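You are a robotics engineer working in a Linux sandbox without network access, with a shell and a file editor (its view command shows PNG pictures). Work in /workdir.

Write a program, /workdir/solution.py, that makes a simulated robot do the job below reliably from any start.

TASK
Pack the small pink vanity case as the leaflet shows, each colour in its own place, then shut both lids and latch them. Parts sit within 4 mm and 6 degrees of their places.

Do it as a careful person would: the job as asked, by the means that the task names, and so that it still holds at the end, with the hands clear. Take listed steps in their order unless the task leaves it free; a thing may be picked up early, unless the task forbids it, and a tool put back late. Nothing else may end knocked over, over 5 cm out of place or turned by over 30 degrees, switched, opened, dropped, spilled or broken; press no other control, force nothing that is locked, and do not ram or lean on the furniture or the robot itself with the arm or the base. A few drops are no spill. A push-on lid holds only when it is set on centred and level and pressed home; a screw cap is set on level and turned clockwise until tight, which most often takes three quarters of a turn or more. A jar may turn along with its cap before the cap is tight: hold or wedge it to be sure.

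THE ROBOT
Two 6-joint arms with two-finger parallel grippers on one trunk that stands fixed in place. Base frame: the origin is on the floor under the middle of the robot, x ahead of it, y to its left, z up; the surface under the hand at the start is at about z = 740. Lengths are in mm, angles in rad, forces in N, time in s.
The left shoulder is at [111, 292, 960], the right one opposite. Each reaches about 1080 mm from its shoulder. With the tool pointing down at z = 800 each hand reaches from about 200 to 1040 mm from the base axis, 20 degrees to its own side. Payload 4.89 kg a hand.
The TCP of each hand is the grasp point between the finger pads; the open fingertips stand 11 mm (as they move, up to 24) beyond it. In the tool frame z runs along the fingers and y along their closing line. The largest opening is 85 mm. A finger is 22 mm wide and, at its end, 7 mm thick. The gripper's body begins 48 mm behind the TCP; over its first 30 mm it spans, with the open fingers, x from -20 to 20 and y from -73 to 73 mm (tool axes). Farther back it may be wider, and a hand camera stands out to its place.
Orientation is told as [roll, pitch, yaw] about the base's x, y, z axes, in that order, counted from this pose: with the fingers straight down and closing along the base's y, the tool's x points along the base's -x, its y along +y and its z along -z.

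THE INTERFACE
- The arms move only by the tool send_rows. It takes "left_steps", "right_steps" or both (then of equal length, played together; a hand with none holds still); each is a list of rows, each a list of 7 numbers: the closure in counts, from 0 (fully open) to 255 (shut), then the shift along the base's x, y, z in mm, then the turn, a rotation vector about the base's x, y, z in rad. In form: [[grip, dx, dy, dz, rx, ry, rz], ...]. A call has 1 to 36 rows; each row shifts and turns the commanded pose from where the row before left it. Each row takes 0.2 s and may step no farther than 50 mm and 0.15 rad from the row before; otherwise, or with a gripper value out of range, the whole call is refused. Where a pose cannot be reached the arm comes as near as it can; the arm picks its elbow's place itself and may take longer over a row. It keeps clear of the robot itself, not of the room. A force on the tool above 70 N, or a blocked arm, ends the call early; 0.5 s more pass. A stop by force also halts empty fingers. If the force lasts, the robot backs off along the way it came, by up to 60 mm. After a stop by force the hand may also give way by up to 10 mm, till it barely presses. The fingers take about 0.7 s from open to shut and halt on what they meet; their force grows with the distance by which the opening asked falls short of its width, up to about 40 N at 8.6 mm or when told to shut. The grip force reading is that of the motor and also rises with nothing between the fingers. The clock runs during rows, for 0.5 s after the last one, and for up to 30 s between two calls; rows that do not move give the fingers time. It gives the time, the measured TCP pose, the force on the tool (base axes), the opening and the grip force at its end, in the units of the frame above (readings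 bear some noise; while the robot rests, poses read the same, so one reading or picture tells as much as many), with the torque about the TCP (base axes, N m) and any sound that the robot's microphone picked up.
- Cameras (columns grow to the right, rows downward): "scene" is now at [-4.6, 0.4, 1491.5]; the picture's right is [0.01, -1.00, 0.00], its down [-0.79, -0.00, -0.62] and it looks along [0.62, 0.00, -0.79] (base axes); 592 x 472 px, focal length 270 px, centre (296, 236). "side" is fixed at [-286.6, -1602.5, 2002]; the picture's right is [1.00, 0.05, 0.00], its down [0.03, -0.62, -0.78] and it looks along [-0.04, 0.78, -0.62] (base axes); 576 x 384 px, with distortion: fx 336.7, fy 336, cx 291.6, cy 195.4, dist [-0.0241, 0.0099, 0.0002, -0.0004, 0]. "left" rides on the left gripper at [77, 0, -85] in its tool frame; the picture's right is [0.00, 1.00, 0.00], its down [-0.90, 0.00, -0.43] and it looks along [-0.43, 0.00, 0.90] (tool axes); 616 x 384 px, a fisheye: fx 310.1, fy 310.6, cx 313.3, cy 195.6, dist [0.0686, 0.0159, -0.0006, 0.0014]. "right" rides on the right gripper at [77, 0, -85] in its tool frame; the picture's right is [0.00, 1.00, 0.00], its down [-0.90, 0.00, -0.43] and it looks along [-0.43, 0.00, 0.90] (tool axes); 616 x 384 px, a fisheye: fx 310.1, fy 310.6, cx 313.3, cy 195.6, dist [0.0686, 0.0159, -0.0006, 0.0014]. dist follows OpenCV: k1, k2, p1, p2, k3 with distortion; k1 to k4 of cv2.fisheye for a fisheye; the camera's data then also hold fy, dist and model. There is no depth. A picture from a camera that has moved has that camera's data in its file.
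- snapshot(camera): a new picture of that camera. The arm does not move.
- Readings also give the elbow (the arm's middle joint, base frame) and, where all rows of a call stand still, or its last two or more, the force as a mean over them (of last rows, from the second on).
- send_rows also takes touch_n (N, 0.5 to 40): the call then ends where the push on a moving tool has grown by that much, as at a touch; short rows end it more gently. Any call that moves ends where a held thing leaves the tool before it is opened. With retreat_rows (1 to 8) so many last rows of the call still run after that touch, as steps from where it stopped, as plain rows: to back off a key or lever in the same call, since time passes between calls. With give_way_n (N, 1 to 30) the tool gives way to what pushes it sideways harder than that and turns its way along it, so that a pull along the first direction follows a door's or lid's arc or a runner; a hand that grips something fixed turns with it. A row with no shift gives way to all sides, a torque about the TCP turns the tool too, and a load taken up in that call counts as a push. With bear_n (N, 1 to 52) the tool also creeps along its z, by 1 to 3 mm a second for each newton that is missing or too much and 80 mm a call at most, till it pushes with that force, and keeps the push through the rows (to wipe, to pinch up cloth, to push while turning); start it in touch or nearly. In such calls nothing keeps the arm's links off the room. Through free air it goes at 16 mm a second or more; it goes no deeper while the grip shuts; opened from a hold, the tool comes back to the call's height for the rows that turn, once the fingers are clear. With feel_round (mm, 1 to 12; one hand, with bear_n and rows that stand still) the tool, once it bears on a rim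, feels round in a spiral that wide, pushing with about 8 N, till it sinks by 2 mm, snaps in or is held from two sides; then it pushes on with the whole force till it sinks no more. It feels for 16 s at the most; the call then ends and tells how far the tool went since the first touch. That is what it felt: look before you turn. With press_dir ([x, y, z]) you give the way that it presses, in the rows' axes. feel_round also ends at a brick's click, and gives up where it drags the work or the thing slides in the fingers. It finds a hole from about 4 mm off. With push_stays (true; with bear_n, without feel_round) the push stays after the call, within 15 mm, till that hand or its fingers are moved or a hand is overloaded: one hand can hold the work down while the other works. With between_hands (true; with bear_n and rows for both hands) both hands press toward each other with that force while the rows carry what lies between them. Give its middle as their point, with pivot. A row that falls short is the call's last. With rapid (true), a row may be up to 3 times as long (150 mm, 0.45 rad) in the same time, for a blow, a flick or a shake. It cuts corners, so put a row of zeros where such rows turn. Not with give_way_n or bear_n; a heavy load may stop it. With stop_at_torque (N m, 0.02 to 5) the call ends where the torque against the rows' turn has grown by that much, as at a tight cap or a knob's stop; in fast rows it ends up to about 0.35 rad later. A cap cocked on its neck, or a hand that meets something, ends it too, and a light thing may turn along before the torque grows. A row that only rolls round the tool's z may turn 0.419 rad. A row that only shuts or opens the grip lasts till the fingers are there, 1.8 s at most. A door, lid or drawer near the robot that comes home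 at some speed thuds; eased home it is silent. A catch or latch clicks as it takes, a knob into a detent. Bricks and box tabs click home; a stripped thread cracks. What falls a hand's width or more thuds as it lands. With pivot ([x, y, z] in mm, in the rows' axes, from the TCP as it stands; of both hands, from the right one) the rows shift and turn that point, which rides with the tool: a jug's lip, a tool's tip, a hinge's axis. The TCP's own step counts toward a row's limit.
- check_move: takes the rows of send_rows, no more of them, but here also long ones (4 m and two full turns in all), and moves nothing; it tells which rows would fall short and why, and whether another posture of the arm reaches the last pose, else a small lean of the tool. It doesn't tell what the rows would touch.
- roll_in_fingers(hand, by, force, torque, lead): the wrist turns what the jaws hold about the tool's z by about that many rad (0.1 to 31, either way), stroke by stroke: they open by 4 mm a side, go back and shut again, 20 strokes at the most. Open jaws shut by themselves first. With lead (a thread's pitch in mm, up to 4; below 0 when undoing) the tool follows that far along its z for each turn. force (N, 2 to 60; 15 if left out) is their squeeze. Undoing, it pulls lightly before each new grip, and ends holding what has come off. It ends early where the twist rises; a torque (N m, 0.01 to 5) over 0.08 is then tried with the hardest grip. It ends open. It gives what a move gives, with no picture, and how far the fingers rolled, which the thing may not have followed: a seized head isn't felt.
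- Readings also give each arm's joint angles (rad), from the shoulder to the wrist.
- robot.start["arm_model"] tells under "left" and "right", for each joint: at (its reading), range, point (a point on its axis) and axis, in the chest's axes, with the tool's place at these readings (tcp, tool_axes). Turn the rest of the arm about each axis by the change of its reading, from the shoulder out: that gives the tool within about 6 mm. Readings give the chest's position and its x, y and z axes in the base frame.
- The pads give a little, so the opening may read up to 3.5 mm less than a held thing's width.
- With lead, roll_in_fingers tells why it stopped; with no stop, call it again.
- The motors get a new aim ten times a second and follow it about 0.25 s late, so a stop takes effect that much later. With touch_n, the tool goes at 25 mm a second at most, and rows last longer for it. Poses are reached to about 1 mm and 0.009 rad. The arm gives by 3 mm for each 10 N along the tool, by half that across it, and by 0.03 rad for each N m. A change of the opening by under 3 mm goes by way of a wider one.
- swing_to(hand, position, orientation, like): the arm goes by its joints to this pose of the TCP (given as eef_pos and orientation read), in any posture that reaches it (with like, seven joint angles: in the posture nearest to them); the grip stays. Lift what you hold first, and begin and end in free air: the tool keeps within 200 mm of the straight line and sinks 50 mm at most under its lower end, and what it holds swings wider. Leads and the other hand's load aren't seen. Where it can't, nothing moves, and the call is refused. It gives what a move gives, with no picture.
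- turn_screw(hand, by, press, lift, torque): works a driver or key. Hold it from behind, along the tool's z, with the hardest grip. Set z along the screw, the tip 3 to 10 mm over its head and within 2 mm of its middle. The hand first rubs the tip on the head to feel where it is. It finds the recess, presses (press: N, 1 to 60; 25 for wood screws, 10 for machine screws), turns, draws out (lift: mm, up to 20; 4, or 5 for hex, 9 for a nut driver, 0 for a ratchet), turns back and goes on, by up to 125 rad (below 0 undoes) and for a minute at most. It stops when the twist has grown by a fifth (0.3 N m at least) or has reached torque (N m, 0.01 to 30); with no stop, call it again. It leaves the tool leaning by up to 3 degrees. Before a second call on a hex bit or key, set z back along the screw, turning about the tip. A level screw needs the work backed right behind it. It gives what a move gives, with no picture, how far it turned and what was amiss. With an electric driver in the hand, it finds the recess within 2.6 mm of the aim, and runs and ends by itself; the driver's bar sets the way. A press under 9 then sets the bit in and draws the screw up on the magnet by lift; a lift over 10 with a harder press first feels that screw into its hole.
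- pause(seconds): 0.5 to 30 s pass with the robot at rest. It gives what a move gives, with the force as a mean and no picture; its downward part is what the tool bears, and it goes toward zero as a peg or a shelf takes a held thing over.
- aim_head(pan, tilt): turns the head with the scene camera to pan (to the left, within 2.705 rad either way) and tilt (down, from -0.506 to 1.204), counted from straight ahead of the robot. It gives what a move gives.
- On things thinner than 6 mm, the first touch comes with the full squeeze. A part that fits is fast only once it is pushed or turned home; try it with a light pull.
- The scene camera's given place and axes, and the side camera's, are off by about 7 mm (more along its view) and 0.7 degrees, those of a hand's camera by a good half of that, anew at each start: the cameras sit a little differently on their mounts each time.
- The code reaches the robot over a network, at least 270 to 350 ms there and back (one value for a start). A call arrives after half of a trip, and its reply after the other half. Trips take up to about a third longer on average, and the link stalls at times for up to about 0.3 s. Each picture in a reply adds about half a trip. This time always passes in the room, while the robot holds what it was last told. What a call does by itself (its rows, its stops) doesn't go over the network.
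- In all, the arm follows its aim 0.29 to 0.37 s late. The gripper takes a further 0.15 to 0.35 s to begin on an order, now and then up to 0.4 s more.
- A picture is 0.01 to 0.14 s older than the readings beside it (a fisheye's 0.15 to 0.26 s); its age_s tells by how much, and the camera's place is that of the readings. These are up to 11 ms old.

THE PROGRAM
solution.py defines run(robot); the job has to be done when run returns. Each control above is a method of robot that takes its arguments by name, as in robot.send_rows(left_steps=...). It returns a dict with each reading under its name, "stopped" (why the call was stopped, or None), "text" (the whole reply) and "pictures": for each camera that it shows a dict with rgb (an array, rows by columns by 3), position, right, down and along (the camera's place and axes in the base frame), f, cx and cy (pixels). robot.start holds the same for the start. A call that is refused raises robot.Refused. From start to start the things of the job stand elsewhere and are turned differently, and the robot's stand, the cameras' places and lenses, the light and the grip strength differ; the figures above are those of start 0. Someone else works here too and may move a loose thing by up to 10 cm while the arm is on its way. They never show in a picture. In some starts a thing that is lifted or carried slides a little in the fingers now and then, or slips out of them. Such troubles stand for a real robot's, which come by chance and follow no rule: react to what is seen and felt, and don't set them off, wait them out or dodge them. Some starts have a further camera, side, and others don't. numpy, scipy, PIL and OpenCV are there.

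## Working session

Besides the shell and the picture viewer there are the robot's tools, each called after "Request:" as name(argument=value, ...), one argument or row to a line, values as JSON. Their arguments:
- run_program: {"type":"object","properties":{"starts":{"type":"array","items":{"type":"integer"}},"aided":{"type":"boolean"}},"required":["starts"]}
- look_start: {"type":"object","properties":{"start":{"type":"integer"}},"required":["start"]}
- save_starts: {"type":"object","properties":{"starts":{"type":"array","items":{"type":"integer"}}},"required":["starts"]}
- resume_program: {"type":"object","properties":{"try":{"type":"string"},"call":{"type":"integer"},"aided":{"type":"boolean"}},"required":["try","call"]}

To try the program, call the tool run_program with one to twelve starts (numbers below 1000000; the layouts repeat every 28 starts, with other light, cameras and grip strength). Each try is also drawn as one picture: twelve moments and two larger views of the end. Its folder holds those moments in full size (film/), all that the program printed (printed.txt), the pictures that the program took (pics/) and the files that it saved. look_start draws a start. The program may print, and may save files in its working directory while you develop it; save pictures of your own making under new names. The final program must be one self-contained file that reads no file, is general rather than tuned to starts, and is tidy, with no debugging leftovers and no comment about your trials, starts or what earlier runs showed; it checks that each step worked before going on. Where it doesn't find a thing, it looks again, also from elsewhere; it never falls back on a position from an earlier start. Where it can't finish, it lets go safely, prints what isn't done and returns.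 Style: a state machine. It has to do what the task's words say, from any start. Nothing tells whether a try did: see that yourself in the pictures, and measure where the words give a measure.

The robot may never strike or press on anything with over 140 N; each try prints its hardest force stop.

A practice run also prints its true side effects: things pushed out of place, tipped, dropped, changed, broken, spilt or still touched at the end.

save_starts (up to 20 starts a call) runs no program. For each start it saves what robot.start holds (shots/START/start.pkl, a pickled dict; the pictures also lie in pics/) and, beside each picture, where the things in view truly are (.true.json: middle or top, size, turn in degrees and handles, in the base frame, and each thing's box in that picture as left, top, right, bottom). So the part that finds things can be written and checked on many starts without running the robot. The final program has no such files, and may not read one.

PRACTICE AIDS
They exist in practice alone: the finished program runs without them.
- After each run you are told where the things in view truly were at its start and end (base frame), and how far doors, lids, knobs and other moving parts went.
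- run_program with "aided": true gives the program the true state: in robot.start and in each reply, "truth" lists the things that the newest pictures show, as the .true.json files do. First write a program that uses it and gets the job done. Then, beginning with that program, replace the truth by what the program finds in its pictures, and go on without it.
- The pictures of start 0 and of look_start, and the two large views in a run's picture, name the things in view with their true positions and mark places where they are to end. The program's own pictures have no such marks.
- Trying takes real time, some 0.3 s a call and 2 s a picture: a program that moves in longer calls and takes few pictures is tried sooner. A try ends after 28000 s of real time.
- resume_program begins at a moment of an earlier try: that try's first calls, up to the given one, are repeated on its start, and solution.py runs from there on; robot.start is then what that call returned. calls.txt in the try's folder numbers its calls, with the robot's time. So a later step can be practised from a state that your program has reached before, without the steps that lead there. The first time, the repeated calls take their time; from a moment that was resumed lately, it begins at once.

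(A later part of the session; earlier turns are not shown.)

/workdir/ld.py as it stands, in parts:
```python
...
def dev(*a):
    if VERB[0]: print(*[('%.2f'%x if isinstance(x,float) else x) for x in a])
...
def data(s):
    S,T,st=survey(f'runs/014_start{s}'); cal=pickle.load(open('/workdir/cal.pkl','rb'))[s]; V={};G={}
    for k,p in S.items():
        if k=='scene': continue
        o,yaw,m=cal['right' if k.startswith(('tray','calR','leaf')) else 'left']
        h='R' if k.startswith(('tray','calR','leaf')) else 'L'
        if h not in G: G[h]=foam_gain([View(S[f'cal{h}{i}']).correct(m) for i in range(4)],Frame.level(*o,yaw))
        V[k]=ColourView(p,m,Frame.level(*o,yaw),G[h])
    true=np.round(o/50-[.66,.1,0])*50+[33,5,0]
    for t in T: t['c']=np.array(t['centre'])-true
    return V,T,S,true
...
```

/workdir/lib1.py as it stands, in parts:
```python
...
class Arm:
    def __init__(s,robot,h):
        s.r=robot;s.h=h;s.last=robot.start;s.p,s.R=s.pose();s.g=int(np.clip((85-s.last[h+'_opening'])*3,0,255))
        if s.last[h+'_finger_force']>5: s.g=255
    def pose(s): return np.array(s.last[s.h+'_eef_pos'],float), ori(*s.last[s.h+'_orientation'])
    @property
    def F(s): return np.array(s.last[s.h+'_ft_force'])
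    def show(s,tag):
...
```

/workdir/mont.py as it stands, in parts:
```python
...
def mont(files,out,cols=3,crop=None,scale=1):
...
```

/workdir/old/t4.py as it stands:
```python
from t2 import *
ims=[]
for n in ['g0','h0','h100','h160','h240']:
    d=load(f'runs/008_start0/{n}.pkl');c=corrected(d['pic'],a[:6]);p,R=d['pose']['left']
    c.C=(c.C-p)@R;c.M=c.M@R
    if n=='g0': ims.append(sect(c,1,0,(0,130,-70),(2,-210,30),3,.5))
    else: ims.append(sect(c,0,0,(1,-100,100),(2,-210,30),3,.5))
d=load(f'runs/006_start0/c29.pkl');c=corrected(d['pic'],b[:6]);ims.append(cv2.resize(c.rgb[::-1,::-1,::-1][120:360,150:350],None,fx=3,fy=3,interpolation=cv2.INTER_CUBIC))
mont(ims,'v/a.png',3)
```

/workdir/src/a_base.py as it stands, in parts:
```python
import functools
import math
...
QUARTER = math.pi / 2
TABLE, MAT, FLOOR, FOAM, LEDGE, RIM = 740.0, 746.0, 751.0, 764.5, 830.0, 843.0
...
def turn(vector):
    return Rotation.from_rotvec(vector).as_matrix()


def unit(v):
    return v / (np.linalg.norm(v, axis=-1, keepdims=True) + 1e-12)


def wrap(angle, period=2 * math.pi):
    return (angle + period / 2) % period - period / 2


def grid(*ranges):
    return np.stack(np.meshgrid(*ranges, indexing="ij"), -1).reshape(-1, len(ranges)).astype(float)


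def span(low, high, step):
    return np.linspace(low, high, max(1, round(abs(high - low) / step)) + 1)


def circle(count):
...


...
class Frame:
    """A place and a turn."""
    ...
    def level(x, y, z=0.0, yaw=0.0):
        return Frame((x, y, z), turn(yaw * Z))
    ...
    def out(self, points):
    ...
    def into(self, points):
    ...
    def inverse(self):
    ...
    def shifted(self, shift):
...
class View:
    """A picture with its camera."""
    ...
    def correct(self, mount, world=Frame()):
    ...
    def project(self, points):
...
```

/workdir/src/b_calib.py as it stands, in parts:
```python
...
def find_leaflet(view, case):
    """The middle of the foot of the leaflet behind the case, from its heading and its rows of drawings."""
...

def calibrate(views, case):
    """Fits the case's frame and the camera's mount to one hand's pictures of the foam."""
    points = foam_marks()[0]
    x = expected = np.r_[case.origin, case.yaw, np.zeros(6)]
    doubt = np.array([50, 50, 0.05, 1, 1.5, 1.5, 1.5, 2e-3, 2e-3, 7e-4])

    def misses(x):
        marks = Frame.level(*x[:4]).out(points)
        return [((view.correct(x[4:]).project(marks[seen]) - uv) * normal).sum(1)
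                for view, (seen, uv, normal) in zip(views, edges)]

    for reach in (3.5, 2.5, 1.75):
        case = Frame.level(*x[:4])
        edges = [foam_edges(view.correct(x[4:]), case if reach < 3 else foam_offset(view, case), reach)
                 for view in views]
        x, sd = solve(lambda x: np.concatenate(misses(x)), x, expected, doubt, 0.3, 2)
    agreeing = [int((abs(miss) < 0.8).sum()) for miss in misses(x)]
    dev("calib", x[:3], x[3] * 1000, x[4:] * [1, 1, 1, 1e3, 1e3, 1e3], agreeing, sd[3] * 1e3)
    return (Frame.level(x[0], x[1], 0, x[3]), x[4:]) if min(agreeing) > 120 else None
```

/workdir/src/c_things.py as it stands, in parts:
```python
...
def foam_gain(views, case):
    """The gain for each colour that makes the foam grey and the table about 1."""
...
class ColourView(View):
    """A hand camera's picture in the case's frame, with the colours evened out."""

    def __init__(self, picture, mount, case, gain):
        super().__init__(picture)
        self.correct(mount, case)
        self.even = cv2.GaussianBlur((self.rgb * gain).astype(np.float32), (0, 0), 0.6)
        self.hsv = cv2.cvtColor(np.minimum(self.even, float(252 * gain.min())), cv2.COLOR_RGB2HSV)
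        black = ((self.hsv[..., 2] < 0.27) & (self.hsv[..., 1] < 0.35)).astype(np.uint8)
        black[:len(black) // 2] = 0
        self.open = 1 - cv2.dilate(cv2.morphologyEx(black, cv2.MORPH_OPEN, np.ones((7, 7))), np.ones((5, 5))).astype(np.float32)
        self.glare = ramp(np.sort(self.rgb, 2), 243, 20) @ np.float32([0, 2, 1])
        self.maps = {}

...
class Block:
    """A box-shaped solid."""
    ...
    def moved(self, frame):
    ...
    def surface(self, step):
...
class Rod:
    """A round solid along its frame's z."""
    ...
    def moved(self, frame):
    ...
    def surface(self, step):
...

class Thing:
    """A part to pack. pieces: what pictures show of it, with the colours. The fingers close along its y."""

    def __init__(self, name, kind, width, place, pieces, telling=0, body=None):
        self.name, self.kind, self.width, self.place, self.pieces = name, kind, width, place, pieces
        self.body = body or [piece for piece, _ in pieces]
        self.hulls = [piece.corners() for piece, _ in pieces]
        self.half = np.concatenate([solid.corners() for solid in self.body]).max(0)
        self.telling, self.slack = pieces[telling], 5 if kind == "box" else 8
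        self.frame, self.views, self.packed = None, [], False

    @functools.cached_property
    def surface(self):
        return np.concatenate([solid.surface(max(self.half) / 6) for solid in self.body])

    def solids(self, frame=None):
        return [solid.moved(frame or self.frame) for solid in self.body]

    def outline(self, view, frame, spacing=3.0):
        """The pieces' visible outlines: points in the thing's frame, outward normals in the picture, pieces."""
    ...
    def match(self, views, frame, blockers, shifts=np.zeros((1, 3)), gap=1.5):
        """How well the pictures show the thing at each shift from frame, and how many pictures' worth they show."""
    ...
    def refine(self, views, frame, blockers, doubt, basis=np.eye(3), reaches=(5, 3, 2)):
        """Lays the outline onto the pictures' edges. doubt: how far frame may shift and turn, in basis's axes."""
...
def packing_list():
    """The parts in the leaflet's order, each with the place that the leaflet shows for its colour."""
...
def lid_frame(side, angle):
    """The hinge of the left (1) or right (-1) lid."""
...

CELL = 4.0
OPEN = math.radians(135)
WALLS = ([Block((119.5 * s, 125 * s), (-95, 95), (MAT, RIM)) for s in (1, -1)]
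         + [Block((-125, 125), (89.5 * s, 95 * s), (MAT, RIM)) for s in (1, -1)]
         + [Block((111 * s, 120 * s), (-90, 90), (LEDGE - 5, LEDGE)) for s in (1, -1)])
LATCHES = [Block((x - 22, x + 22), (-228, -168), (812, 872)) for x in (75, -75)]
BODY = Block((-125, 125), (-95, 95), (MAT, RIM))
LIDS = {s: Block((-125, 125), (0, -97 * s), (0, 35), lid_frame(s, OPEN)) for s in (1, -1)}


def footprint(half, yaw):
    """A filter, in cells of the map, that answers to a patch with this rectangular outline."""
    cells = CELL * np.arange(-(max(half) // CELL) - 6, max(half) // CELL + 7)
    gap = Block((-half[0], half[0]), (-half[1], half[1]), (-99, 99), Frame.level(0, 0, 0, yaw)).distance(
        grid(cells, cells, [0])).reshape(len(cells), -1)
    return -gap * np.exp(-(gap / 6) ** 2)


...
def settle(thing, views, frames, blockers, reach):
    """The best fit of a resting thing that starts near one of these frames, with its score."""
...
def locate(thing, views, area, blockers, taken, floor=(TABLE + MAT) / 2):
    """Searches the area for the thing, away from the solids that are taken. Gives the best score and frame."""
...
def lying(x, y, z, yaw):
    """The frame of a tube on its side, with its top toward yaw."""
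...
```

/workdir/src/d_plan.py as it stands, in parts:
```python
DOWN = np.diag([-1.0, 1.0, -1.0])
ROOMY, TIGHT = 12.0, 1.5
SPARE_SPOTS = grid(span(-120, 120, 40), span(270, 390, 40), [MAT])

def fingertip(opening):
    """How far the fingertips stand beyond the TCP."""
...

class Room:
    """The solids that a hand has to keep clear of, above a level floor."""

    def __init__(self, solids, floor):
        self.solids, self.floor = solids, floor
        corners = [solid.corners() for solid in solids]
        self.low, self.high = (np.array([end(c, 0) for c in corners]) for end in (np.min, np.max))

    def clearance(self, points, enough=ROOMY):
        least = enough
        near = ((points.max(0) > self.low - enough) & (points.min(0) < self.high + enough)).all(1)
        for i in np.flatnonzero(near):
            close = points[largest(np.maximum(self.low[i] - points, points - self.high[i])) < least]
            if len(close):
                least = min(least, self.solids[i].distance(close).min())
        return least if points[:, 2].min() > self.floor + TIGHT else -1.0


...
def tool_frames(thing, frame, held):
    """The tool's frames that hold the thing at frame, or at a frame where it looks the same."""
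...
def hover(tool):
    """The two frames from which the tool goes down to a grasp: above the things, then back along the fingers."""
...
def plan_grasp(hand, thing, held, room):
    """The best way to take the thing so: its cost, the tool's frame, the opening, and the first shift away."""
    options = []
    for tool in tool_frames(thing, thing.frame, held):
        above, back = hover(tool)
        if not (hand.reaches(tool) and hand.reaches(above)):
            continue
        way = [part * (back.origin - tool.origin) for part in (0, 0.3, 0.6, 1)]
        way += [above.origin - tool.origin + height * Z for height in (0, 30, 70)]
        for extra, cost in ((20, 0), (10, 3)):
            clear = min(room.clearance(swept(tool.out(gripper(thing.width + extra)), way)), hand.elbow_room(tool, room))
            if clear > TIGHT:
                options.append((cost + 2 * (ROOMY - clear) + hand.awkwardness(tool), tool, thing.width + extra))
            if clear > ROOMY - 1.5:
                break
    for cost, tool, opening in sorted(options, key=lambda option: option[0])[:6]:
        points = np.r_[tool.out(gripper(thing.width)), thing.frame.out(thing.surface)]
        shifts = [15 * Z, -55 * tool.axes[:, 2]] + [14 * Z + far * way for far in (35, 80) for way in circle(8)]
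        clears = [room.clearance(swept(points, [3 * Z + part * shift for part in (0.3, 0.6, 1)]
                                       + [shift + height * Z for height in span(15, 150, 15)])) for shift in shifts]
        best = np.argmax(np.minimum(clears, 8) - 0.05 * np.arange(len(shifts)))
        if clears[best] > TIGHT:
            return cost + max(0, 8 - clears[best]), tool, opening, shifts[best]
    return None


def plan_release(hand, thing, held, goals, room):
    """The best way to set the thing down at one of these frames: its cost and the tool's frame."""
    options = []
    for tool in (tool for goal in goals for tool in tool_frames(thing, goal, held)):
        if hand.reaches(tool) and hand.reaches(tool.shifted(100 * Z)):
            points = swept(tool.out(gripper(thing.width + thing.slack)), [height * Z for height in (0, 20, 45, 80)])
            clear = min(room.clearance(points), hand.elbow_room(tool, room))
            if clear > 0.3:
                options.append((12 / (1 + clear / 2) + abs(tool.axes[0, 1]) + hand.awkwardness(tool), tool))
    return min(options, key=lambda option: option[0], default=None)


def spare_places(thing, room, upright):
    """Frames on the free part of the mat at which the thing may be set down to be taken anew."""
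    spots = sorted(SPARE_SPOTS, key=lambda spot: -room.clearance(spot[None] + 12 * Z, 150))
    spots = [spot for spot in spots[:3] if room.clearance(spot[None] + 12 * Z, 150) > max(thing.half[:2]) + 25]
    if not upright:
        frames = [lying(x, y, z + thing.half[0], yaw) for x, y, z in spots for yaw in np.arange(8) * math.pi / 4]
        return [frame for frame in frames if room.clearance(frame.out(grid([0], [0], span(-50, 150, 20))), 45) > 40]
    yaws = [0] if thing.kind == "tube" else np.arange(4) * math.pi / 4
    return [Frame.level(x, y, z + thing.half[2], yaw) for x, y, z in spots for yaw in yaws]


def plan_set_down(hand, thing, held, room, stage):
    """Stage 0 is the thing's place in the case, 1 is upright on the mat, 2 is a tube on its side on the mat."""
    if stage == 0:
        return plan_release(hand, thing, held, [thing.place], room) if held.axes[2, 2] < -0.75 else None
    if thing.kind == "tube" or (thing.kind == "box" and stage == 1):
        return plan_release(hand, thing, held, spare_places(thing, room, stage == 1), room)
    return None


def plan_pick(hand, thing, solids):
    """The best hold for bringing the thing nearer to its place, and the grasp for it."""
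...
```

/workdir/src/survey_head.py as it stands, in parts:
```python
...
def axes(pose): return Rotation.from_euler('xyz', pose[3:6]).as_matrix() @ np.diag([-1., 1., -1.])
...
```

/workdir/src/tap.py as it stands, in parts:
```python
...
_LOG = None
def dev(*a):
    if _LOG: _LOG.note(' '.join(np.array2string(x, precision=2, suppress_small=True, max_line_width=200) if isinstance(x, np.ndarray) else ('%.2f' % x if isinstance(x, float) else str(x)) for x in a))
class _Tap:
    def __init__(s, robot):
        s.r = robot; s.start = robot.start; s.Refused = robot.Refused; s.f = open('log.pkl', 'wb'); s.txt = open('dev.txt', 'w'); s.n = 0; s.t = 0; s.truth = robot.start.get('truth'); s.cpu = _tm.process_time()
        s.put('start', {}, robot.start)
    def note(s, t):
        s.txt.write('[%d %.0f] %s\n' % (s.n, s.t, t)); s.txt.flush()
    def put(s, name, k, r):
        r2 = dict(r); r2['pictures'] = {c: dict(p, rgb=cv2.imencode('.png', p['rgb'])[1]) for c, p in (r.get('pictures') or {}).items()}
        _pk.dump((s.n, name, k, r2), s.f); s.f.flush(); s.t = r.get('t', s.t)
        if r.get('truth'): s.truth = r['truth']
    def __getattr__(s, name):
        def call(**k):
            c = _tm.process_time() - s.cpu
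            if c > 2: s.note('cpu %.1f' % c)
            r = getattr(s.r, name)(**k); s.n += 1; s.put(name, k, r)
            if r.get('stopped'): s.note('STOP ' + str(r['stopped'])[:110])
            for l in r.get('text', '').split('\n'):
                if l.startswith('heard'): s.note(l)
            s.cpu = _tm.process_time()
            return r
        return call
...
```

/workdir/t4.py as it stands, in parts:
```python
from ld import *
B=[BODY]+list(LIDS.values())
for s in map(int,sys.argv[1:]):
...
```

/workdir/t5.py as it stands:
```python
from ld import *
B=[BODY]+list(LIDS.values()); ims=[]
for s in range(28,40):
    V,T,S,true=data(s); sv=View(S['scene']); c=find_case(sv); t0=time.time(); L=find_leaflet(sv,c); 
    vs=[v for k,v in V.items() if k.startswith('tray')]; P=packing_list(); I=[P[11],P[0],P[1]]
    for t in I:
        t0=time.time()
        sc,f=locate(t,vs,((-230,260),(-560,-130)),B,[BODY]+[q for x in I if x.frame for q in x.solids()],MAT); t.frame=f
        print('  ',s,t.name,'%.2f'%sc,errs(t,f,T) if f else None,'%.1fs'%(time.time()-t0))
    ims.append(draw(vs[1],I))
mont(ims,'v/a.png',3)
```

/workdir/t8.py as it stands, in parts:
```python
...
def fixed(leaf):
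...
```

View /workdir/runs/013_start0/b1.png

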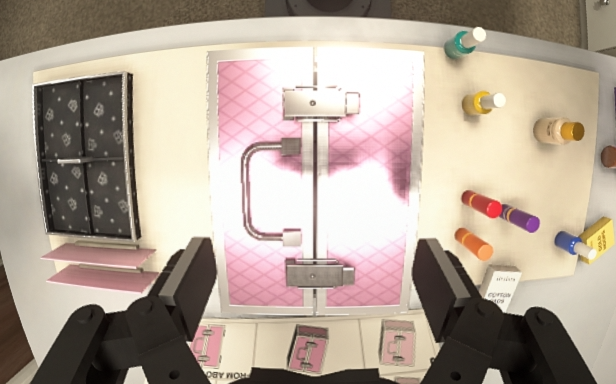

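```bash
cd /workdir && export OMP_NUM_THREADS=1 OPENBLAS_NUM_THREADS=1 && python - <<'EOF'
s=open('src/c_things.py').read()
a=s.index('    def __init__(self, picture, mount, case, gain):'); b=s.index('        self.glare =')
s=s[:a]+'''    def __init__(self, picture, mount, case, gain, fingers):
        super().__init__(picture)
        self.correct(mount, case)
        self.even = cv2.GaussianBlur((self.rgb * gain).astype(np.float32), (0, 0), 0.6)
        self.hsv = cv2.cvtColor(np.minimum(self.even, float(252 * gain.min())), cv2.COLOR_RGB2HSV)
        self.open = np.ones_like(self.grey)
        for solid in fingers:
            cv2.fillConvexPoly(self.open, cv2.convexHull(self.project(solid.surface(12)).round().astype(np.int32)), 0)
        self.open = cv2.erode(self.open, np.ones((5, 5)))
'''+s[b:]
a=s.index('CELL = 4.0'); b=s.index('def footprint')
s=s[:a]+'''CELL = 4.0
OPEN = math.radians(135)
BODY = Block((-125, 125), (-95, 95), (MAT, RIM))
SHELL = ([Block((119.5 * s, 125 * s), (-95, 95), (MAT, RIM)) for s in (1, -1)]
         + [Block((-125, 125), (89.5 * s, 95 * s), (MAT, RIM)) for s in (1, -1)]
         + [Block((111 * s, 120 * s), (-90, 90), (LEDGE - 5, LEDGE)) for s in (1, -1)])
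PADDING = Block((-120, 120), (-90, 90), (MAT, FOAM))
OPEN_LIDS = ([Block((-125, 125), (0, -97 * s), (0, 35), lid_frame(s, OPEN)) for s in (1, -1)]
             + [Block((x - 22, x + 22), (-228, -168), (812, 872)) for x in (75, -75)])


def leaflet_solids(foot):
    sheet = Block((0, 6), (-215, 215), (0, 300), foot @ Frame(axes=turn(LEAFLET_LEAN * Y)))
    return [sheet, Block((60, 200), (-215, 215), (0, 110), foot), Block((120, 200), (-215, 215), (0, 220), foot)]


'''+s[b:]
s=s.replace('''class Thing:
''','''class Thing:
''').replace("self.frame, self.views, self.packed = None, [], False","self.frame, self.score, self.packed = None, 0.0, False")
open('src/c_things.py','w').write(s)

s=open('src/d_plan.py').read()
a=s.index('@functools.cache'); b=s.index('class Room')
s=s[:a]+'''def finger_solids(opening):
    """The two fingers with their knuckles, in the tool's frame."""
    tip, w = fingertip(opening), opening / 2
    return [solid for s in (1, -1) for solid in (Block((-11, 11), (s * w, s * (w + 7)), (tip - 7, tip)),
                                                 Block((-11, 11), (s * w, s * (w + 13)), (tip - 43, tip - 8)),
                                                 Block((-17, 17), (s * w, s * (w + 30)), (tip - 58, tip - 43)))]


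@functools.cache
def gripper(opening):
    """Points on the gripper's surface in the tool's frame."""
    body = [Block((-20, 20), (-40, 40), (-80, -48)), Rod((-200, -75), (38, 38)),
            Block((-55, -30), (-17, 17), (-120, -83)), Block((58, 104), (-24, 24), (-120, -78))]
    body += [Block((-17, 17), (s * 30, s * (63 + 0.14 * opening)), (-90, 0.12 * opening - 45)) for s in (1, -1)]
    return np.concatenate([solid.surface(7) for solid in finger_solids(opening)] + [solid.surface(12) for solid in body])


'''+s[b:]
s=s.replace('SPARE_SPOTS = grid(span(-120, 120, 40), span(270, 390, 40), [MAT])',
 'SPARE_SPOTS = np.r_[grid(span(-130, 150, 35), span(270, 410, 35), [MAT]),\n                    grid(span(-100, 250, 35), span(490, 560, 35), [TABLE]), grid([250], span(350, 455, 35), [TABLE])]')
a=s.index('def spare_places'); b=s.index('def plan_set_down')
s=s[:a]+'''def spare_places(thing, room, upright):
    """Frames on free parts of the table at which the thing may be set down to be taken anew."""
    free = np.array([room.clearance(spot[None] + 12 * Z, 110) for spot in SPARE_SPOTS])
    order = np.argsort(-free + 0.05 * np.linalg.norm(SPARE_SPOTS[:, :2] - (0, 340), axis=1))
    spots = [SPARE_SPOTS[i] for i in order[:3] if free[i] > max(thing.half[:2]) + 20]
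    if not upright:
        frames = [lying(x, y, z + thing.half[0], yaw) for x, y, z in spots for yaw in np.arange(12) * math.pi / 6]
        return [frame for frame in frames if room.clearance(frame.out(grid([0], [0], span(-20, 80, 20))), 45) > 40]
    yaws = [0] if thing.kind == "tube" else np.arange(4) * math.pi / 4
    return [Frame.level(x, y, z + thing.half[2], yaw) for x, y, z in spots for yaw in yaws]


'''+s[b:]
s=s.replace('''def plan_release(hand, thing, held, goals, room):
    """The best way to set the thing down at one of these frames: its cost and the tool's frame."""''','''def plan_release(hand, thing, held, goals, room):
    """The best way to set the thing down at one of these frames: its cost and the tool's frame."""''')
s=s.replace("best = np.argmax(np.minimum(clears, 8) - 0.05 * np.arange(len(shifts)))","best = np.argmax(np.minimum(clears, 7) - 0.1 * np.arange(len(shifts)))").replace("max(0, 8 - clears[best])","max(0, 7 - clears[best])")
open('src/d_plan.py','w').write(s)
s=open('ld.py').read()
s=s.replace("V[k]=ColourView(p,m,Frame.level(*o,yaw),G[h])","V[k]=ColourView(p,m,Frame.level(*o,yaw),G[h],[b.moved(Frame.level(*o,yaw).inverse()@View(p).given@CAMERA.inverse()) for b in finger_solids(85)])")
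open('ld.py','w').write(s)
for f in('t4.py','t5.py','t7.py'):
    s=open(f).read().replace("list(LIDS.values())","OPEN_LIDS"); open(f,'w').write(s)
EOF
cat > src/e_hand.py <<'EOF'
CAMERA_TILT = math.atan2(0.4318, 0.902)
CAMERA = Frame((77, 0, -85), turn(-CAMERA_TILT * Y) @ turn(QUARTER * Z))


def tool_at(position, pitch=0.0, yaw=0.0):
    return Frame(position, turn(yaw * Z) @ turn(pitch * Y) @ DOWN)


def camera_at(x, y, z, slant, yaw):
    """The tool's frame that puts its camera there, looking toward yaw at this slant from straight down."""
    tool = tool_at((x, y, z), CAMERA_TILT - slant, yaw)
    return tool.shifted(-tool.axes @ CAMERA.origin)


class Hand:
    """One arm with its gripper and camera. The frames that it takes and gives are in the case's frame."""

    def __init__(self, robot, side):
        self.robot, self.side, self.outward = robot, side, 1 if side == "left" else -1
        self.case, self.mount, self.gain = Frame(), np.zeros(6), None
        self.reply, self.closure, self.load = robot.start, 0, np.zeros((0, 3))
        self.aim = self.tool

    @property
    def tool(self):
        angles = Rotation.from_euler("xyz", self.reply[self.side + "_orientation"])
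        return self.case.inverse() @ Frame(self.reply[self.side + "_eef_pos"], angles.as_matrix() @ DOWN)

    @property
    def opening(self):
        return self.reply[self.side + "_opening"]

    def set_case(self, case):
        self.aim, self.case = case.inverse() @ self.case @ self.aim, case

    def wrist(self, tool):
        """The arm's heading, and the wrist's three joints from the hand back, in the base frame."""
        tool = self.case @ tool
        middle = tool.out(-242 * Z)
        x, y = middle[:2] - (60, 420 * self.outward)
        heading = math.atan2(y, x) + self.outward * math.asin(134 / max(math.hypot(x, y), 135))
        left = np.array([-math.sin(heading), math.cos(heading), 0])
        behind = middle - 100 * unit(np.cross(tool.axes[:, 2], left))
        return heading, np.array([middle, behind, behind + 134 * self.outward * left])

    def twist(self, tool):
        """How far the last joint is from the middle of its range."""
        return wrap(Frame(axes=(self.case @ tool).axes @ DOWN).yaw - self.wrist(tool)[0])

    def reaches(self, tool):
        stretch = np.linalg.norm(self.wrist(tool)[1][2] - (60, 420 * self.outward, 960))
        return 200 < stretch < 805 and abs(self.twist(tool)) < 2.85

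    def elbow_room(self, tool, room):
        return room.clearance(self.case.into(self.wrist(tool)[1]), 70 + ROOMY) - 70

    def awkwardness(self, tool):
        return 0.5 * abs(self.twist(tool))

    def track(self, path, step, ease=((), ())):
        """Frames in the base frame along the path from the present aim, about a step apart."""
        def pose(tool):
            roll, pitch, _ = Rotation.from_matrix((self.case @ tool).axes @ DOWN).as_euler("xyz")
            return [*self.case.out(tool.origin), roll, pitch, self.wrist(tool)[0] + self.twist(tool)]

        poses = np.array([pose(tool) for tool in (self.aim, *path)])
        legs = np.linalg.norm(np.diff(poses, axis=0).reshape(-1, 2, 3), axis=2) / (step, min(step / 100, 0.125))
        marks = np.cumsum([0, *legs.max(1) + 1e-6])
        parts = [*ease[0], *[1] * max(0, math.ceil(marks[-1] - sum(ease[0] + ease[1]))), *ease[1]]
        along = np.cumsum([0, *parts]) / sum(parts) * marks[-1]
        return [Frame(p[:3], Rotation.from_euler("xyz", p[3:]).as_matrix() @ DOWN)
                for p in np.stack([np.interp(along, marks, column) for column in poses.T], 1)]

    def send(self, rows, **options):
        """Plays the rows. Gives why they were stopped, or None."""
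        for first in range(0, len(rows), 36):
            steps = [[self.closure, *map(float, row)] for row in rows[first:first + 36]]
            self.reply = self.robot.send_rows(**{self.side + "_steps": steps}, **options)
            if self.reply["stopped"]:
                self.aim = self.tool
                break
        return self.reply["stopped"]

    def move(self, *path, step=45.0, touch=None):
        """Goes along the path by so many mm a row, till a touch of so many N. Gives why it was stopped, or None."""
        frames = self.track(path, step, ((0.5,), (0.6, 0.3, 0.1)) if step > 5 else ((), ()))
        rows = [np.r_[b.origin - a.origin, Rotation.from_matrix(b.axes @ a.axes.T).as_rotvec()]
                for a, b in zip(frames, frames[1:])]
        self.aim = path[-1]
        stopped = self.send(rows, **({"touch_n": touch} if touch else {}))
        miss = np.linalg.norm(self.tool.origin - self.aim.origin)
        if miss > 8:
            dev("MISS", self.tool.origin - self.aim.origin)
        return stopped

    def travel(self, goal, room):
        """Goes to the goal over whatever lies between, as low as is safe."""
        points = np.r_[gripper(85)[::3], self.load]

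        def clearance(tool):
            return min(room.clearance(tool.out(points), 25), self.elbow_room(tool, room) + 25 - ROOMY)

        needed = min(clearance(self.aim), clearance(goal), 22) - 3
        for height in (0, 920, 960, 1000, 1040, 1080, 1120):
            path = [tool.shifted(Z * max(0, height - tool.origin[2])) for tool in (self.aim, goal)] + [goal]
            if all(clearance(self.case.inverse() @ tool) >= needed for tool in self.track(path, 20)):
                break
        return self.move(*path)

    def trim(self, goal, point):
        """Corrects the aim till this point of the tool's frame stands where goal has it."""
        for _ in range(3):
            tool = self.tool
            miss = goal.out(point) - tool.out(point)
            dev("trim", miss, Rotation.from_matrix(goal.axes @ tool.axes.T).as_rotvec() * 1000)
            if np.linalg.norm(miss[:2]) < 0.35 or self.move(self.aim.shifted(0.8 * miss), step=0.6):
                break

    def grip(self, opening=0.0, wait=True):
        self.closure = int(np.clip(round(3 * (85 - opening)), 0, 255))
        return wait and self.send([np.zeros(6)])

    def picture(self):
        return self.robot.snapshot(camera=self.side)["pictures"][self.side]

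    def fingers(self):
        return [solid.moved(self.tool) for solid in finger_solids(self.opening)]

    def look(self):
        return ColourView(self.picture(), self.mount, self.case, self.gain, self.fingers())


EOF
cat > t7.py <<'EOF'
from ld import *
V,T,S,true=data(30)
print(CAMERA.axes.T)
v=V['itemB3']; v2=V['tray0']
mont([(x.rgb[:,:,::-1]*(0.6+0.4*x.open[...,None])+(1-x.open[...,None])*[0,60,0]).astype(np.uint8) for x in (v,v2)],'v/a.png',2)
EOF
python t7.py
```

```text
[[ 0.    1.    0.  ]
 [-0.9   0.   -0.43]
 [-0.43  0.    0.9 ]]
```

View /workdir/v/a.png

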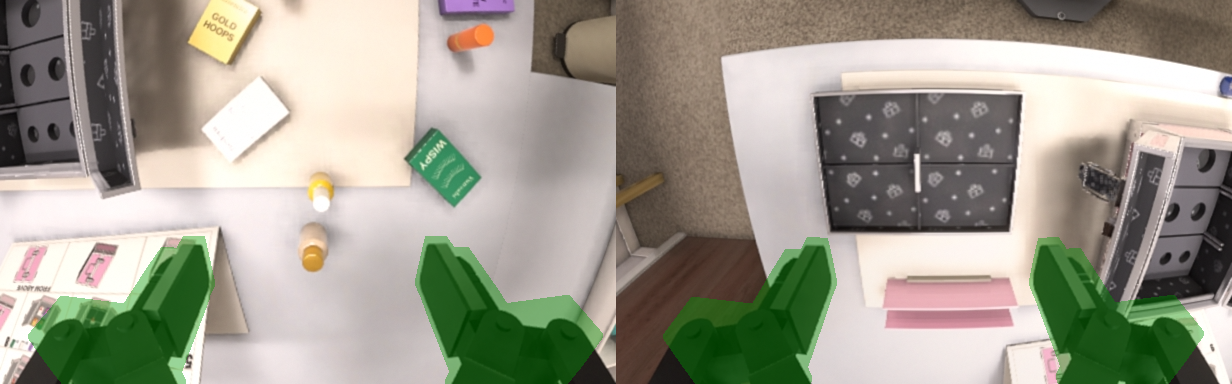

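```bash
cd /workdir && export OMP_NUM_THREADS=1 OPENBLAS_NUM_THREADS=1 && python - <<'EOF'
s=open('src/d_plan.py').read()
a=s.index('def finger_solids'); b=s.index('class Room')
s=s[:a]+'''def finger_solids(opening):
    """The two fingers from their tips to their links, in the tool's frame."""
    tip, w = fingertip(opening), opening / 2
    parts = [(11, w, w + 7, tip - 7, tip), (11, w, w + 13, tip - 43, tip - 8), (17, w, w + 30, tip - 58, tip - 43),
             (17, 30, 63 + 0.28 * w, -90, 0.24 * w - 45)]
    return [Block((-x, x), (s * y0, s * y1), (z0, z1)) for x, y0, y1, z0, z1 in parts for s in (1, -1)]


@functools.cache
def gripper(opening):
    """Points on the gripper's surface in the tool's frame."""
    solids = finger_solids(opening) + [Block((-20, 20), (-40, 40), (-80, -48)), Rod((-200, -75), (38, 38)),
                                       Block((-55, -30), (-17, 17), (-120, -83)),
                                       Block((58, 104), (-24, 24), (-120, -78))]
    return np.concatenate([solid.surface(6 if i < 4 else 12) for i, solid in enumerate(solids)])


'''+s[b:]
open('src/d_plan.py','w').write(s)
EOF
cat > src/f_job.py <<'EOF'
# Camera poses (x, y, z, slant, yaw) for the left hand. The right hand takes their mirror images.
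FOAM_VIEWS = [(70, 100, 1050, 0.44, -1.9), (-70, 100, 1050, 0.44, -1.2), (-50, 0, 1080, 0.25, 0),
              (-15, 0, 975, 0.15, 0), (0, -30, 1080, 0.2, QUARTER)]
TABLE_VIEWS = {
    "left": [(-20, 200, 1110, 0.35, QUARTER), (-220, 60, 1090, 0.3, 0.6), (-220, 340, 1090, 0.4, 0),
             (50, 330, 1110, 0.35, 0), (130, 480, 1100, 0.3, -0.7), (-60, 500, 1090, 0.4, -QUARTER)],
    "right": [(50, 420, 1090, 0.3, -QUARTER), (30, 460, 1080, 0.4, -0.9), (-170, 350, 1100, 0.4, 0)]}
WATCH_VIEW = (-150, 400, 1090, 1.05, -1.2)
AREAS = {"left": ((-230, 400), (-130, 650)), "right": ((-230, 280), (-580, -110))}
TRAVEL_FLOOR = 830.0
ENTRY = {"divider": RIM - FLOOR, "tube": FOAM - FLOOR, "tray": RIM - LEDGE, "box": 20.0}


class Packer:
    """The state machine. Each state is a method that returns the next state, or None at the end."""

    def __init__(self, robot):
        self.robot = robot
        self.left, self.right = Hand(robot, "left"), Hand(robot, "right")
        self.things = packing_list()
        self.fixed = [*SHELL, PADDING, *OPEN_LIDS]
        self.thing = self.hand = self.held = self.grasp = self.goal = None
        self.to_case = False
        self.tries = collections.Counter()
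        self.to_do = ["left lid", "right lid", "back latch", "front latch"]

    def run(self):
        state = self.find_case
        while state:
            dev("==", state.__name__, self.thing.name if self.thing else "")
            state = state()

    # ---- what the states share

    def may_try(self, what, most):
        self.tries[what] += 1
        return self.tries[what] <= most

    def hand_for(self, thing):
        return self.right if thing.kind in ("divider", "tray") else self.left

    def other(self, hand):
        return self.left if hand is self.right else self.right

    def solids(self, without=None):
        return self.fixed + [solid for thing in self.things if thing.frame and thing is not without
                             for solid in thing.solids()]

    def blockers(self, without=None):
        return [solid for solid in self.solids(without) if isinstance(solid, Block)]

    def travel(self, hand, goal):
        return hand.travel(goal, Room(self.solids(self.thing), TRAVEL_FLOOR))

    def aim_camera(self, hand, view):
        x, y, z, slant, yaw = view
        self.travel(hand, camera_at(x, y * hand.outward, z, slant, yaw * hand.outward))

    def stand_by(self, hand):
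        hand.grip(85, wait=False)
        self.aim_camera(hand, WATCH_VIEW)

    def survey(self, hand):
        """Looks over the hand's side of the table, and finds again what is not where it was."""
        hand.grip(85, wait=False)
        views = []
        for view in TABLE_VIEWS[hand.side]:
            self.aim_camera(hand, view)
            views.append(hand.look())
        blockers = [BODY, *OPEN_LIDS]
        loose = [thing for thing in self.things if not thing.packed and self.hand_for(thing) is hand]
        for thing in loose:
            if thing.frame and thing.match(views, thing.frame, blockers)[0][0] < 0.7 * thing.score:
                thing.frame = None
        for thing in sorted(loose, key=lambda thing: (thing.telling[1] in ("gold", "white"), thing.kind == "tube")):
            if not thing.frame:
                thing.score, frame = locate(thing, views, AREAS[hand.side], blockers, [BODY] + self.solids())
                thing.frame = frame if thing.score > 0.2 else None
                dev("found", thing, hand, frame, thing.score)

    # ---- getting to know the scene

    def find_case(self):
        for hand in (self.left, self.right):
            hand.move(hand.aim.shifted(40 * Z), tool_at((520, 560 * hand.outward, 1100)))
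        for head in (None, (0.0, 0.9), (0.25, 0.8), (-0.3, 0.8), (0.0, 1.1)):
            if head:
                self.robot.aim_head(pan=head[0], tilt=head[1])
            view = View(self.robot.snapshot(camera="scene")["pictures"]["scene"])
            case = find_case(view)
            foot = case and find_leaflet(view, case)
            if foot:
                self.fixed += leaflet_solids(foot)
                for hand in (self.left, self.right):
                    hand.set_case(case)
                return self.calibrate
        print("The case and its leaflet were not found.")
        return self.finish

    def calibrate(self):
        hand = self.left if self.left.gain is None else self.right
        views = []
        for view in FOAM_VIEWS:
            self.aim_camera(hand, view)
            views.append(View(hand.picture()))
        fit = calibrate(views, hand.case)
        if not fit:
            self.stand_by(hand)
            return self.calibrate if self.may_try("calibrate", 2) else self.finish
        hand.set_case(fit[0])
        hand.mount, hand.gain = fit[1], foam_gain(views, fit[0])
        self.survey(hand)
        self.stand_by(hand)
        return self.calibrate if hand is self.left else self.choose

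    # ---- packing

    def choose(self):
        self.thing = next((thing for thing in self.things if not thing.packed), None)
        hand = self.hand_for(self.thing) if self.thing else self.left
        if self.hand not in (None, hand):
            self.stand_by(self.hand)
        self.hand = hand
        if not self.thing:
            return self.shut_lid
        if not self.may_try(self.thing, 8):
            return self.finish
        return self.approach if self.thing.frame else self.search

    def search(self):
        self.thing.frame = None
        self.survey(self.hand)
        return self.choose

    def approach(self):
        hand, thing = self.hand, self.thing
        self.grasp = plan_pick(hand, thing, self.solids(thing))
        if not self.grasp:
            return self.finish
        tool, opening, _ = self.grasp
        above, back = hover(tool)
        hand.grip(opening, wait=False)
        self.travel(hand, above)
        score, frame = settle(thing, [hand.look()], [thing.frame], self.blockers(thing), 0)
        dev("hover", thing, hand, frame, score, frame.origin - thing.frame.origin)
        if score < 0.2 or np.linalg.norm(frame.origin - thing.frame.origin) > 5:
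            return self.search
        if hand.move(back, tool, step=5, touch=5):
            hand.move(back, above, step=15)
            return self.search
        return self.lift

    def lift(self):
        hand, thing = self.hand, self.thing
        tool, opening, shift = self.grasp
        hand.grip()
        dev("grip", hand.opening, hand.reply[hand.side + "_finger_force"], hand.tool.origin - tool.origin)
        if not -4.5 < hand.opening - thing.width < 2.5:
            hand.grip(opening)
            hand.move(*hover(tool)[::-1], step=15)
            return self.search
        self.held = tool.inverse() @ thing.frame
        hand.load = self.held.out(thing.surface)
        away = tool.shifted(3 * Z + shift)
        up = away.shifted(Z * max(0, TRAVEL_FLOOR + 12 - away.out(np.r_[hand.load, gripper(40)])[:, 2].min()))
        if hand.move(tool.shifted(3 * Z), away, up, step=20):
            return self.recover
        return self.carry

    def plan_goal(self):
        for stage in range(3):
            plan = plan_set_down(self.hand, self.thing, self.held, Room(self.solids(self.thing), TABLE), stage)
            if plan:
                self.goal, self.to_case = plan[1], stage == 0
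                return True
        return False

    def carry(self):
        hand = self.hand
        if not self.plan_goal():
            return self.finish
        above = self.goal.shifted(Z * (RIM + 22 - self.goal.out(hand.load)[:, 2].min()))
        return self.recover if self.travel(hand, above) else self.measure

    def measure(self):
        """Sees with both hands' cameras how the thing sits in the fingers."""
        hand, thing = self.hand, self.thing
        views, tool = [hand.look(), self.other(hand).look()], hand.tool
        blockers = self.blockers(thing) + hand.fingers()
        frame = tool @ self.held
        frame = thing.refine(views, frame, blockers, (6, 1, 8, 0.015, 0.2, 0.015), tool.axes, (8, 5, 3, 2))
        scores = [thing.match([view], frame, blockers)[0][0] for view in views]
        held = tool.inverse() @ frame
        dev("held", thing, hand, frame, np.array(scores), held.origin - self.held.origin,
            Rotation.from_matrix(held.axes @ self.held.axes.T).as_rotvec() * 1000, hand.opening)
        self.held, hand.load = held, held.out(thing.surface)
        goal = self.goal
        place = thing.place if self.to_case else goal @ self.held
        self.goal = min(tool_frames(thing, place, held), key=lambda tool: np.linalg.norm(tool.axes - goal.axes))
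        return self.insert

    def insert(self):
        hand, thing, goal = self.hand, self.thing, self.goal
        entry = goal.shifted(Z * (6 + (ENTRY[thing.kind] if self.to_case else 4)))
        if hand.move(goal.shifted(Z * (hand.aim.origin - goal.origin)[2]), entry, step=20):
            return self.recover
        foot = self.held.out(-thing.half[2] * Z)
        hand.trim(entry, foot)
        start = hand.aim
        offsets = [np.zeros(3)] + [far * way for far in (1.2, 2.4) for way in circle(6)]
        for offset in offsets:
            top = start.shifted(offset)
            stopped = hand.move(top, top.shifted(goal.origin - entry.origin - 4 * Z), step=3, touch=6)
            left = hand.tool.out(foot) - goal.out(foot)
            dev("insert", offset, left, np.array(hand.reply[hand.side + "_ft_force"]), np.array(hand.reply[hand.side + "_moment"]))
            if left[2] < 4:
                return self.release
            if hand.move(top, step=10):
                break
        return self.finish

    def release(self):
        hand, thing = self.hand, self.thing
        thing.frame = thing.place if self.to_case else self.goal @ self.held
        hand.grip(thing.width + thing.slack)
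        hand.load = np.zeros((0, 3))
        hand.move(hand.aim.shifted(30 * Z), step=8)
        hand.grip(85, wait=False) if False else None
        hand.move(hand.aim.shifted(Z * max(40, 915 - hand.aim.origin[2])))
        return self.check

    def check(self):
        hand, thing = self.hand, self.thing
        hand.grip(70)
        score, frame = settle(thing, [hand.look()], [thing.frame], self.blockers(thing), 0)
        dev("check", thing, hand, frame, score, frame.origin - thing.frame.origin)
        thing.packed = self.to_case
        return self.choose

    def recover(self):
        hand = self.hand
        dev("recover", hand.opening)
        hand.look()
        self.other(hand).look()
        hand.load = np.zeros((0, 3))
        return self.search

    # ---- closing the case

    def shut_lid(self):
        hand = self.left if "left lid" in self.to_do else self.right
        side = hand.outward

        def pushing(angle, height=34.0):
            """Shut fingertips on the lid's outer face, near its free edge."""
            lid = lid_frame(side, angle)
            tool = tool_at((0, 0, 0), -np.clip(angle - 1.3, 0, 1), -side * QUARTER)
            height += 11 * abs(lid.axes[:, 2] @ tool.axes[:, 0])
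            return tool.shifted(lid.out((0, -84 * side, height)) - fingertip(0) * tool.axes[:, 2])

        if self.hand is not hand:
            self.stand_by(self.hand)
        self.hand = hand
        hand.grip(wait=False)
        start = pushing(OPEN, 46)
        self.travel(hand, start.shifted((0, 45 * side, 10)))
        hand.move(start, *map(pushing, span(OPEN - 0.15, 0.07, 0.1)), step=8)
        hand.move(pushing(0, 30), step=0.6, touch=5)
        dev("lid", hand.tool.origin)
        if abs(hand.tool.origin[2] - pushing(0).origin[2]) < 2.5:
            self.to_do.remove(hand.side + " lid")
            self.fixed.remove(OPEN_LIDS[hand is self.right])
        hand.move(hand.aim.shifted(100 * Z))
        if hand.side + " lid" in self.to_do:
            return self.finish
        return self.shut_lid if hand is self.left else self.latch

    def latch(self):
        hand, name = self.right, self.to_do[0]
        x = 75 if name == "back latch" else -75
        start, over, down, home = (tool_at((x, y, z), 0, QUARTER) for y, z in ((-80, 939), (-10, 939), (14, 922), (14, 908)))
        hand.move(start.shifted(60 * Z), start.shifted(15 * Z))
        hand.move(start, over, down, step=5)
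        heard = hand.reply["text"]
        hand.move(home, step=1, touch=10)
        heard += hand.reply["text"]
        dev("latch", hand.tool.origin, "click" in heard)
        self.to_do.remove(name)
        hand.move(hand.aim.shifted(85 * Z))
        return self.latch if self.to_do else self.finish

    def finish(self):
        for hand in (self.left, self.right):
            if hand.gain is not None:
                self.stand_by(hand)
        undone = [thing.name for thing in self.things if not thing.packed] + self.to_do
        print("Not done: " + ", ".join(undone) if undone else "The case is packed, shut and latched.")


def run(robot):
    Packer(robot).run()
EOF
sed -i 's/^import functools/import collections\nimport functools/' src/a_base.py
python - <<'EOF'
s=open('/workdir/src/tap.py').read()
a=s.index('def dev(');b=s.index('class _Tap')
s=s[:a]+'''_TN={'green box':'wispy','lemon box':'hoop','lilac box':'brow','white box':'cotton'}
def _err(t,hand,f):
    if f is None: return 'NONE'
    o='at %s'%np.array2string(f.origin,precision=1,suppress_small=True)
    key=_TN.get(t.name) or [w for w in('lip','nail','tint','tray','divider') if w in t.name][0]
    c=[x for x in _LOG.truth or [] if key in x['name']]
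    if not c: return o
    C=np.round(hand.case.origin/50-[.66,.1,0])*50+[33,5,0]
    tr=min(c,key=lambda x:np.linalg.norm(x['centre']-C-f.origin))
    tilt=np.degrees(np.arccos(np.clip(f.axes[2,2],-1,1)))
    dy=0 if t.kind=='tube' else wrap(np.degrees(f.yaw)-tr['yaw']-(90 if t.kind=='box' else 0),180)
    return o+' ERR %s tilt %.1f/%d dyaw %.1f'%(np.array2string(f.origin+C-tr['centre'],precision=1,suppress_small=True),tilt,tr['tilt'],dy)
def dev(*a):
    if not _LOG: return
    if len(a)>3 and isinstance(a[1],Thing): a=(a[0],a[1].name,_err(*a[1:4]))+a[4:]
    _LOG.note(' '.join(np.array2string(x, precision=2 if abs(x).max()<5 else 1, suppress_small=True, max_line_width=200) if isinstance(x, np.ndarray) else ('%.2f' % x if isinstance(x, (float,np.floating)) else str(x)) for x in a))
'''+s[b:]
s=s.replace("if r.get('truth'): s.truth = r['truth']","""if r.get('truth') and r['pictures']:
            s.truth = r['truth'] + (s.truth if s.lastpic == s.n - 1 else []); s.lastpic = s.n""").replace("s.n = 0;","s.n = 0; s.lastpic = -5;")
open('/workdir/src/tap.py','w').write(s)
EOF
cat > mk.sh <<'EOF'
cd /workdir; cat src/[a-r]_*.py src/tap.py > solution.py; python -c "import ast;ast.parse(open('solution.py').read())"; wc -l solution.py
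EOF
sh mk.sh; python -m pyflakes solution.py 2>&1 | head
```

```text
1251 solution.py
python3.13: No module named pyflakes
```

Request:
run_program(
  starts=[40,46],
  aided=true,
)

```text
start 40: the program ran to its end; ended at 813 s after 366 calls; force stops 0; side effects: none; picture: runs/015_start40/film.png
truly, at the start (base frame, mm): case divider middle [646.0, -317.0, 776.0], turned -90.0 degrees; case divider middle [684.0, -317.0, 776.0], turned -90.0 degrees; matte lip colour middle [439.0, 507.0, 776.0], turned -89.0 degrees; matte lip colour middle [537.0, 498.0, 776.0], turned -41.0 degrees; matte lip colour middle [369.0, -9.0, 782.0], turned 60.0 degrees; matte lip colour middle [583.0, 402.0, 782.0], turned -28.0 degrees; nail lacquer middle [366.0, 237.0, 782.0], turned 68.0 degrees; nail lacquer middle [511.0, 255.0, 782.0], turned -135.0 degrees; nail lacquer middle [366.0, 492.0, 776.0], turned -82.0 degrees; skin tint middle [445.0, 335.0, 782.0], turned -107.0 degrees; skin tint middle [487.0, 415.0, 782.0], turned -99.0 degrees; small lift-out tray middle [479.0, -348.0, 766.0], turned 179.0 degrees; wispy lash box middle [722.0, 520.0, 750.0], turned -138.0 degrees; cotton pad box middle [643.0, 346.0, 756.0], turned -90.0 degrees; brow palette middle [623.0, 233.0, 756.0], turned -78.0 degrees; hoop earring box middle [748.0, 319.0, 750.0], turned -100.0 degrees
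truly, at the end (base frame, mm): case divider middle [573.0, 5.0, 781.0], turned 90.0 degrees; case divider middle [493.0, 5.0, 781.0], turned 90.0 degrees; matte lip colour middle [614.0, 68.0, 787.0], turned -29.0 degrees; matte lip colour middle [614.0, 25.0, 787.0], turned -71.0 degrees; matte lip colour middle [615.0, -15.0, 787.0], turned 59.0 degrees; matte lip colour middle [615.0, -59.0, 787.0], turned -133.0 degrees; nail lacquer middle [532.0, 61.0, 787.0], turned 167.0 degrees; nail lacquer middle [533.0, -52.0, 787.0], turned 143.0 degrees; skin tint middle [452.0, 45.0, 787.0], turned -107.0 degrees; skin tint middle [451.0, -35.0, 787.0], turned -114.0 degrees; small lift-out tray middle [533.0, 3.0, 849.0], turned -90.0 degrees; wispy lash box middle [589.0, 45.0, 842.0], turned -90.0 degrees; cotton pad box middle [474.0, -39.0, 842.0], turned -90.0 degrees; brow palette middle [477.0, 47.0, 842.0], turned -90.0 degrees; hoop earring box middle [590.0, -38.0, 842.0], turned -90.0 degrees; vanity case plain lid middle [533.0, 63.0, 870.0], turned to -0.0 degrees (shut 0.0, open 135.0)
truly, parts that move: vanity case plain lid turns from 0 (shut) to 135 (open) degrees: -0 at the start, -0 to -0 on the way, -0 at the end
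The case is packed, shut and latched.

start 46: the program ran to its end; ended at 953 s after 406 calls; force stops 0; side effects: none; picture: runs/015_start46/film.png
truly, at the start (base frame, mm): case divider middle [696.0, -367.0, 776.0], turned -90.0 degrees; case divider middle [734.0, -367.0, 776.0], turned -90.0 degrees; matte lip colour middle [402.0, 301.0, 776.0], turned -106.0 degrees; matte lip colour middle [436.0, 89.0, 782.0], turned 148.0 degrees; matte lip colour middle [597.0, 289.0, 782.0], turned -88.0 degrees; matte lip colour middle [665.0, 192.0, 782.0], turned 99.0 degrees; nail lacquer middle [398.0, 234.0, 776.0], turned 156.0 degrees; nail lacquer middle [617.0, 469.0, 776.0], turned 48.0 degrees; nail lacquer middle [588.0, 160.0, 782.0], turned 13.0 degrees; skin tint middle [545.0, 469.0, 776.0], turned 48.0 degrees; skin tint middle [455.0, 314.0, 782.0], turned 70.0 degrees; small lift-out tray middle [513.0, -391.0, 766.0], turned 23.0 degrees; wispy lash box middle [753.0, 418.0, 755.0], turned 175.0 degrees; cotton pad box middle [693.0, 296.0, 756.0], turned -90.0 degrees; brow palette middle [848.0, 254.0, 750.0], turned -100.0 degrees; hoop earring box middle [534.0, 286.0, 756.0], turned -82.0 degrees
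truly, at the end (base frame, mm): case divider middle [623.0, -45.0, 781.0], turned 90.0 degrees; case divider middle [543.0, -45.0, 781.0], turned 90.0 degrees; matte lip colour middle [665.0, 18.0, 787.0], turned -16.0 degrees; matte lip colour middle [664.0, -25.0, 787.0], turned -152.0 degrees; nail lacquer middle [583.0, 12.0, 787.0], turned -101.0 degrees; nail lacquer middle [584.0, -44.0, 787.0], turned 33.0 degrees; skin tint middle [502.0, -5.0, 787.0], turned 151.0 degrees; skin tint middle [501.0, -85.0, 787.0], turned 71.0 degrees; small lift-out tray middle [583.0, -47.0, 849.0], turned 90.0 degrees; wispy lash box middle [640.0, -8.0, 842.0], turned 89.0 degrees; cotton pad box middle [525.0, -88.0, 842.0], turned -90.0 degrees; brow palette middle [525.0, -3.0, 842.0], turned -90.0 degrees; hoop earring box middle [640.0, -90.0, 842.0], turned -91.0 degrees; vanity case plain lid middle [583.0, 13.0, 870.0], turned to -0.0 degrees (shut 0.0, open 135.0); vanity case handle lid middle [583.0, -101.0, 871.0], turned to -0.0 degrees (shut 0.0, open 135.0); vanity case front latch middle [508.0, -40.0, 887.0], turned to -0.0 degrees (shut 0.0, open 120.0)
truly, parts that move: vanity case plain lid turns from 0 (shut) to 135 (open) degrees: 135 at the start, -0 to 135 on the way, -0 at the end; vanity case handle lid turns from 0 (shut) to 135 (open) degrees: 135 at the start, -0 to 135 on the way, -0 at the end; vanity case front latch turns from 0 (shut) to 120 (open) degrees: 120 at the start, -0 to 120 on the way, -0 at the end; vanity case rear latch turns from 0 (shut) to 120 (open) degrees: 120 at the start, -0 to 120 on the way, -0 at the end
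The case is packed, shut and latched.
```

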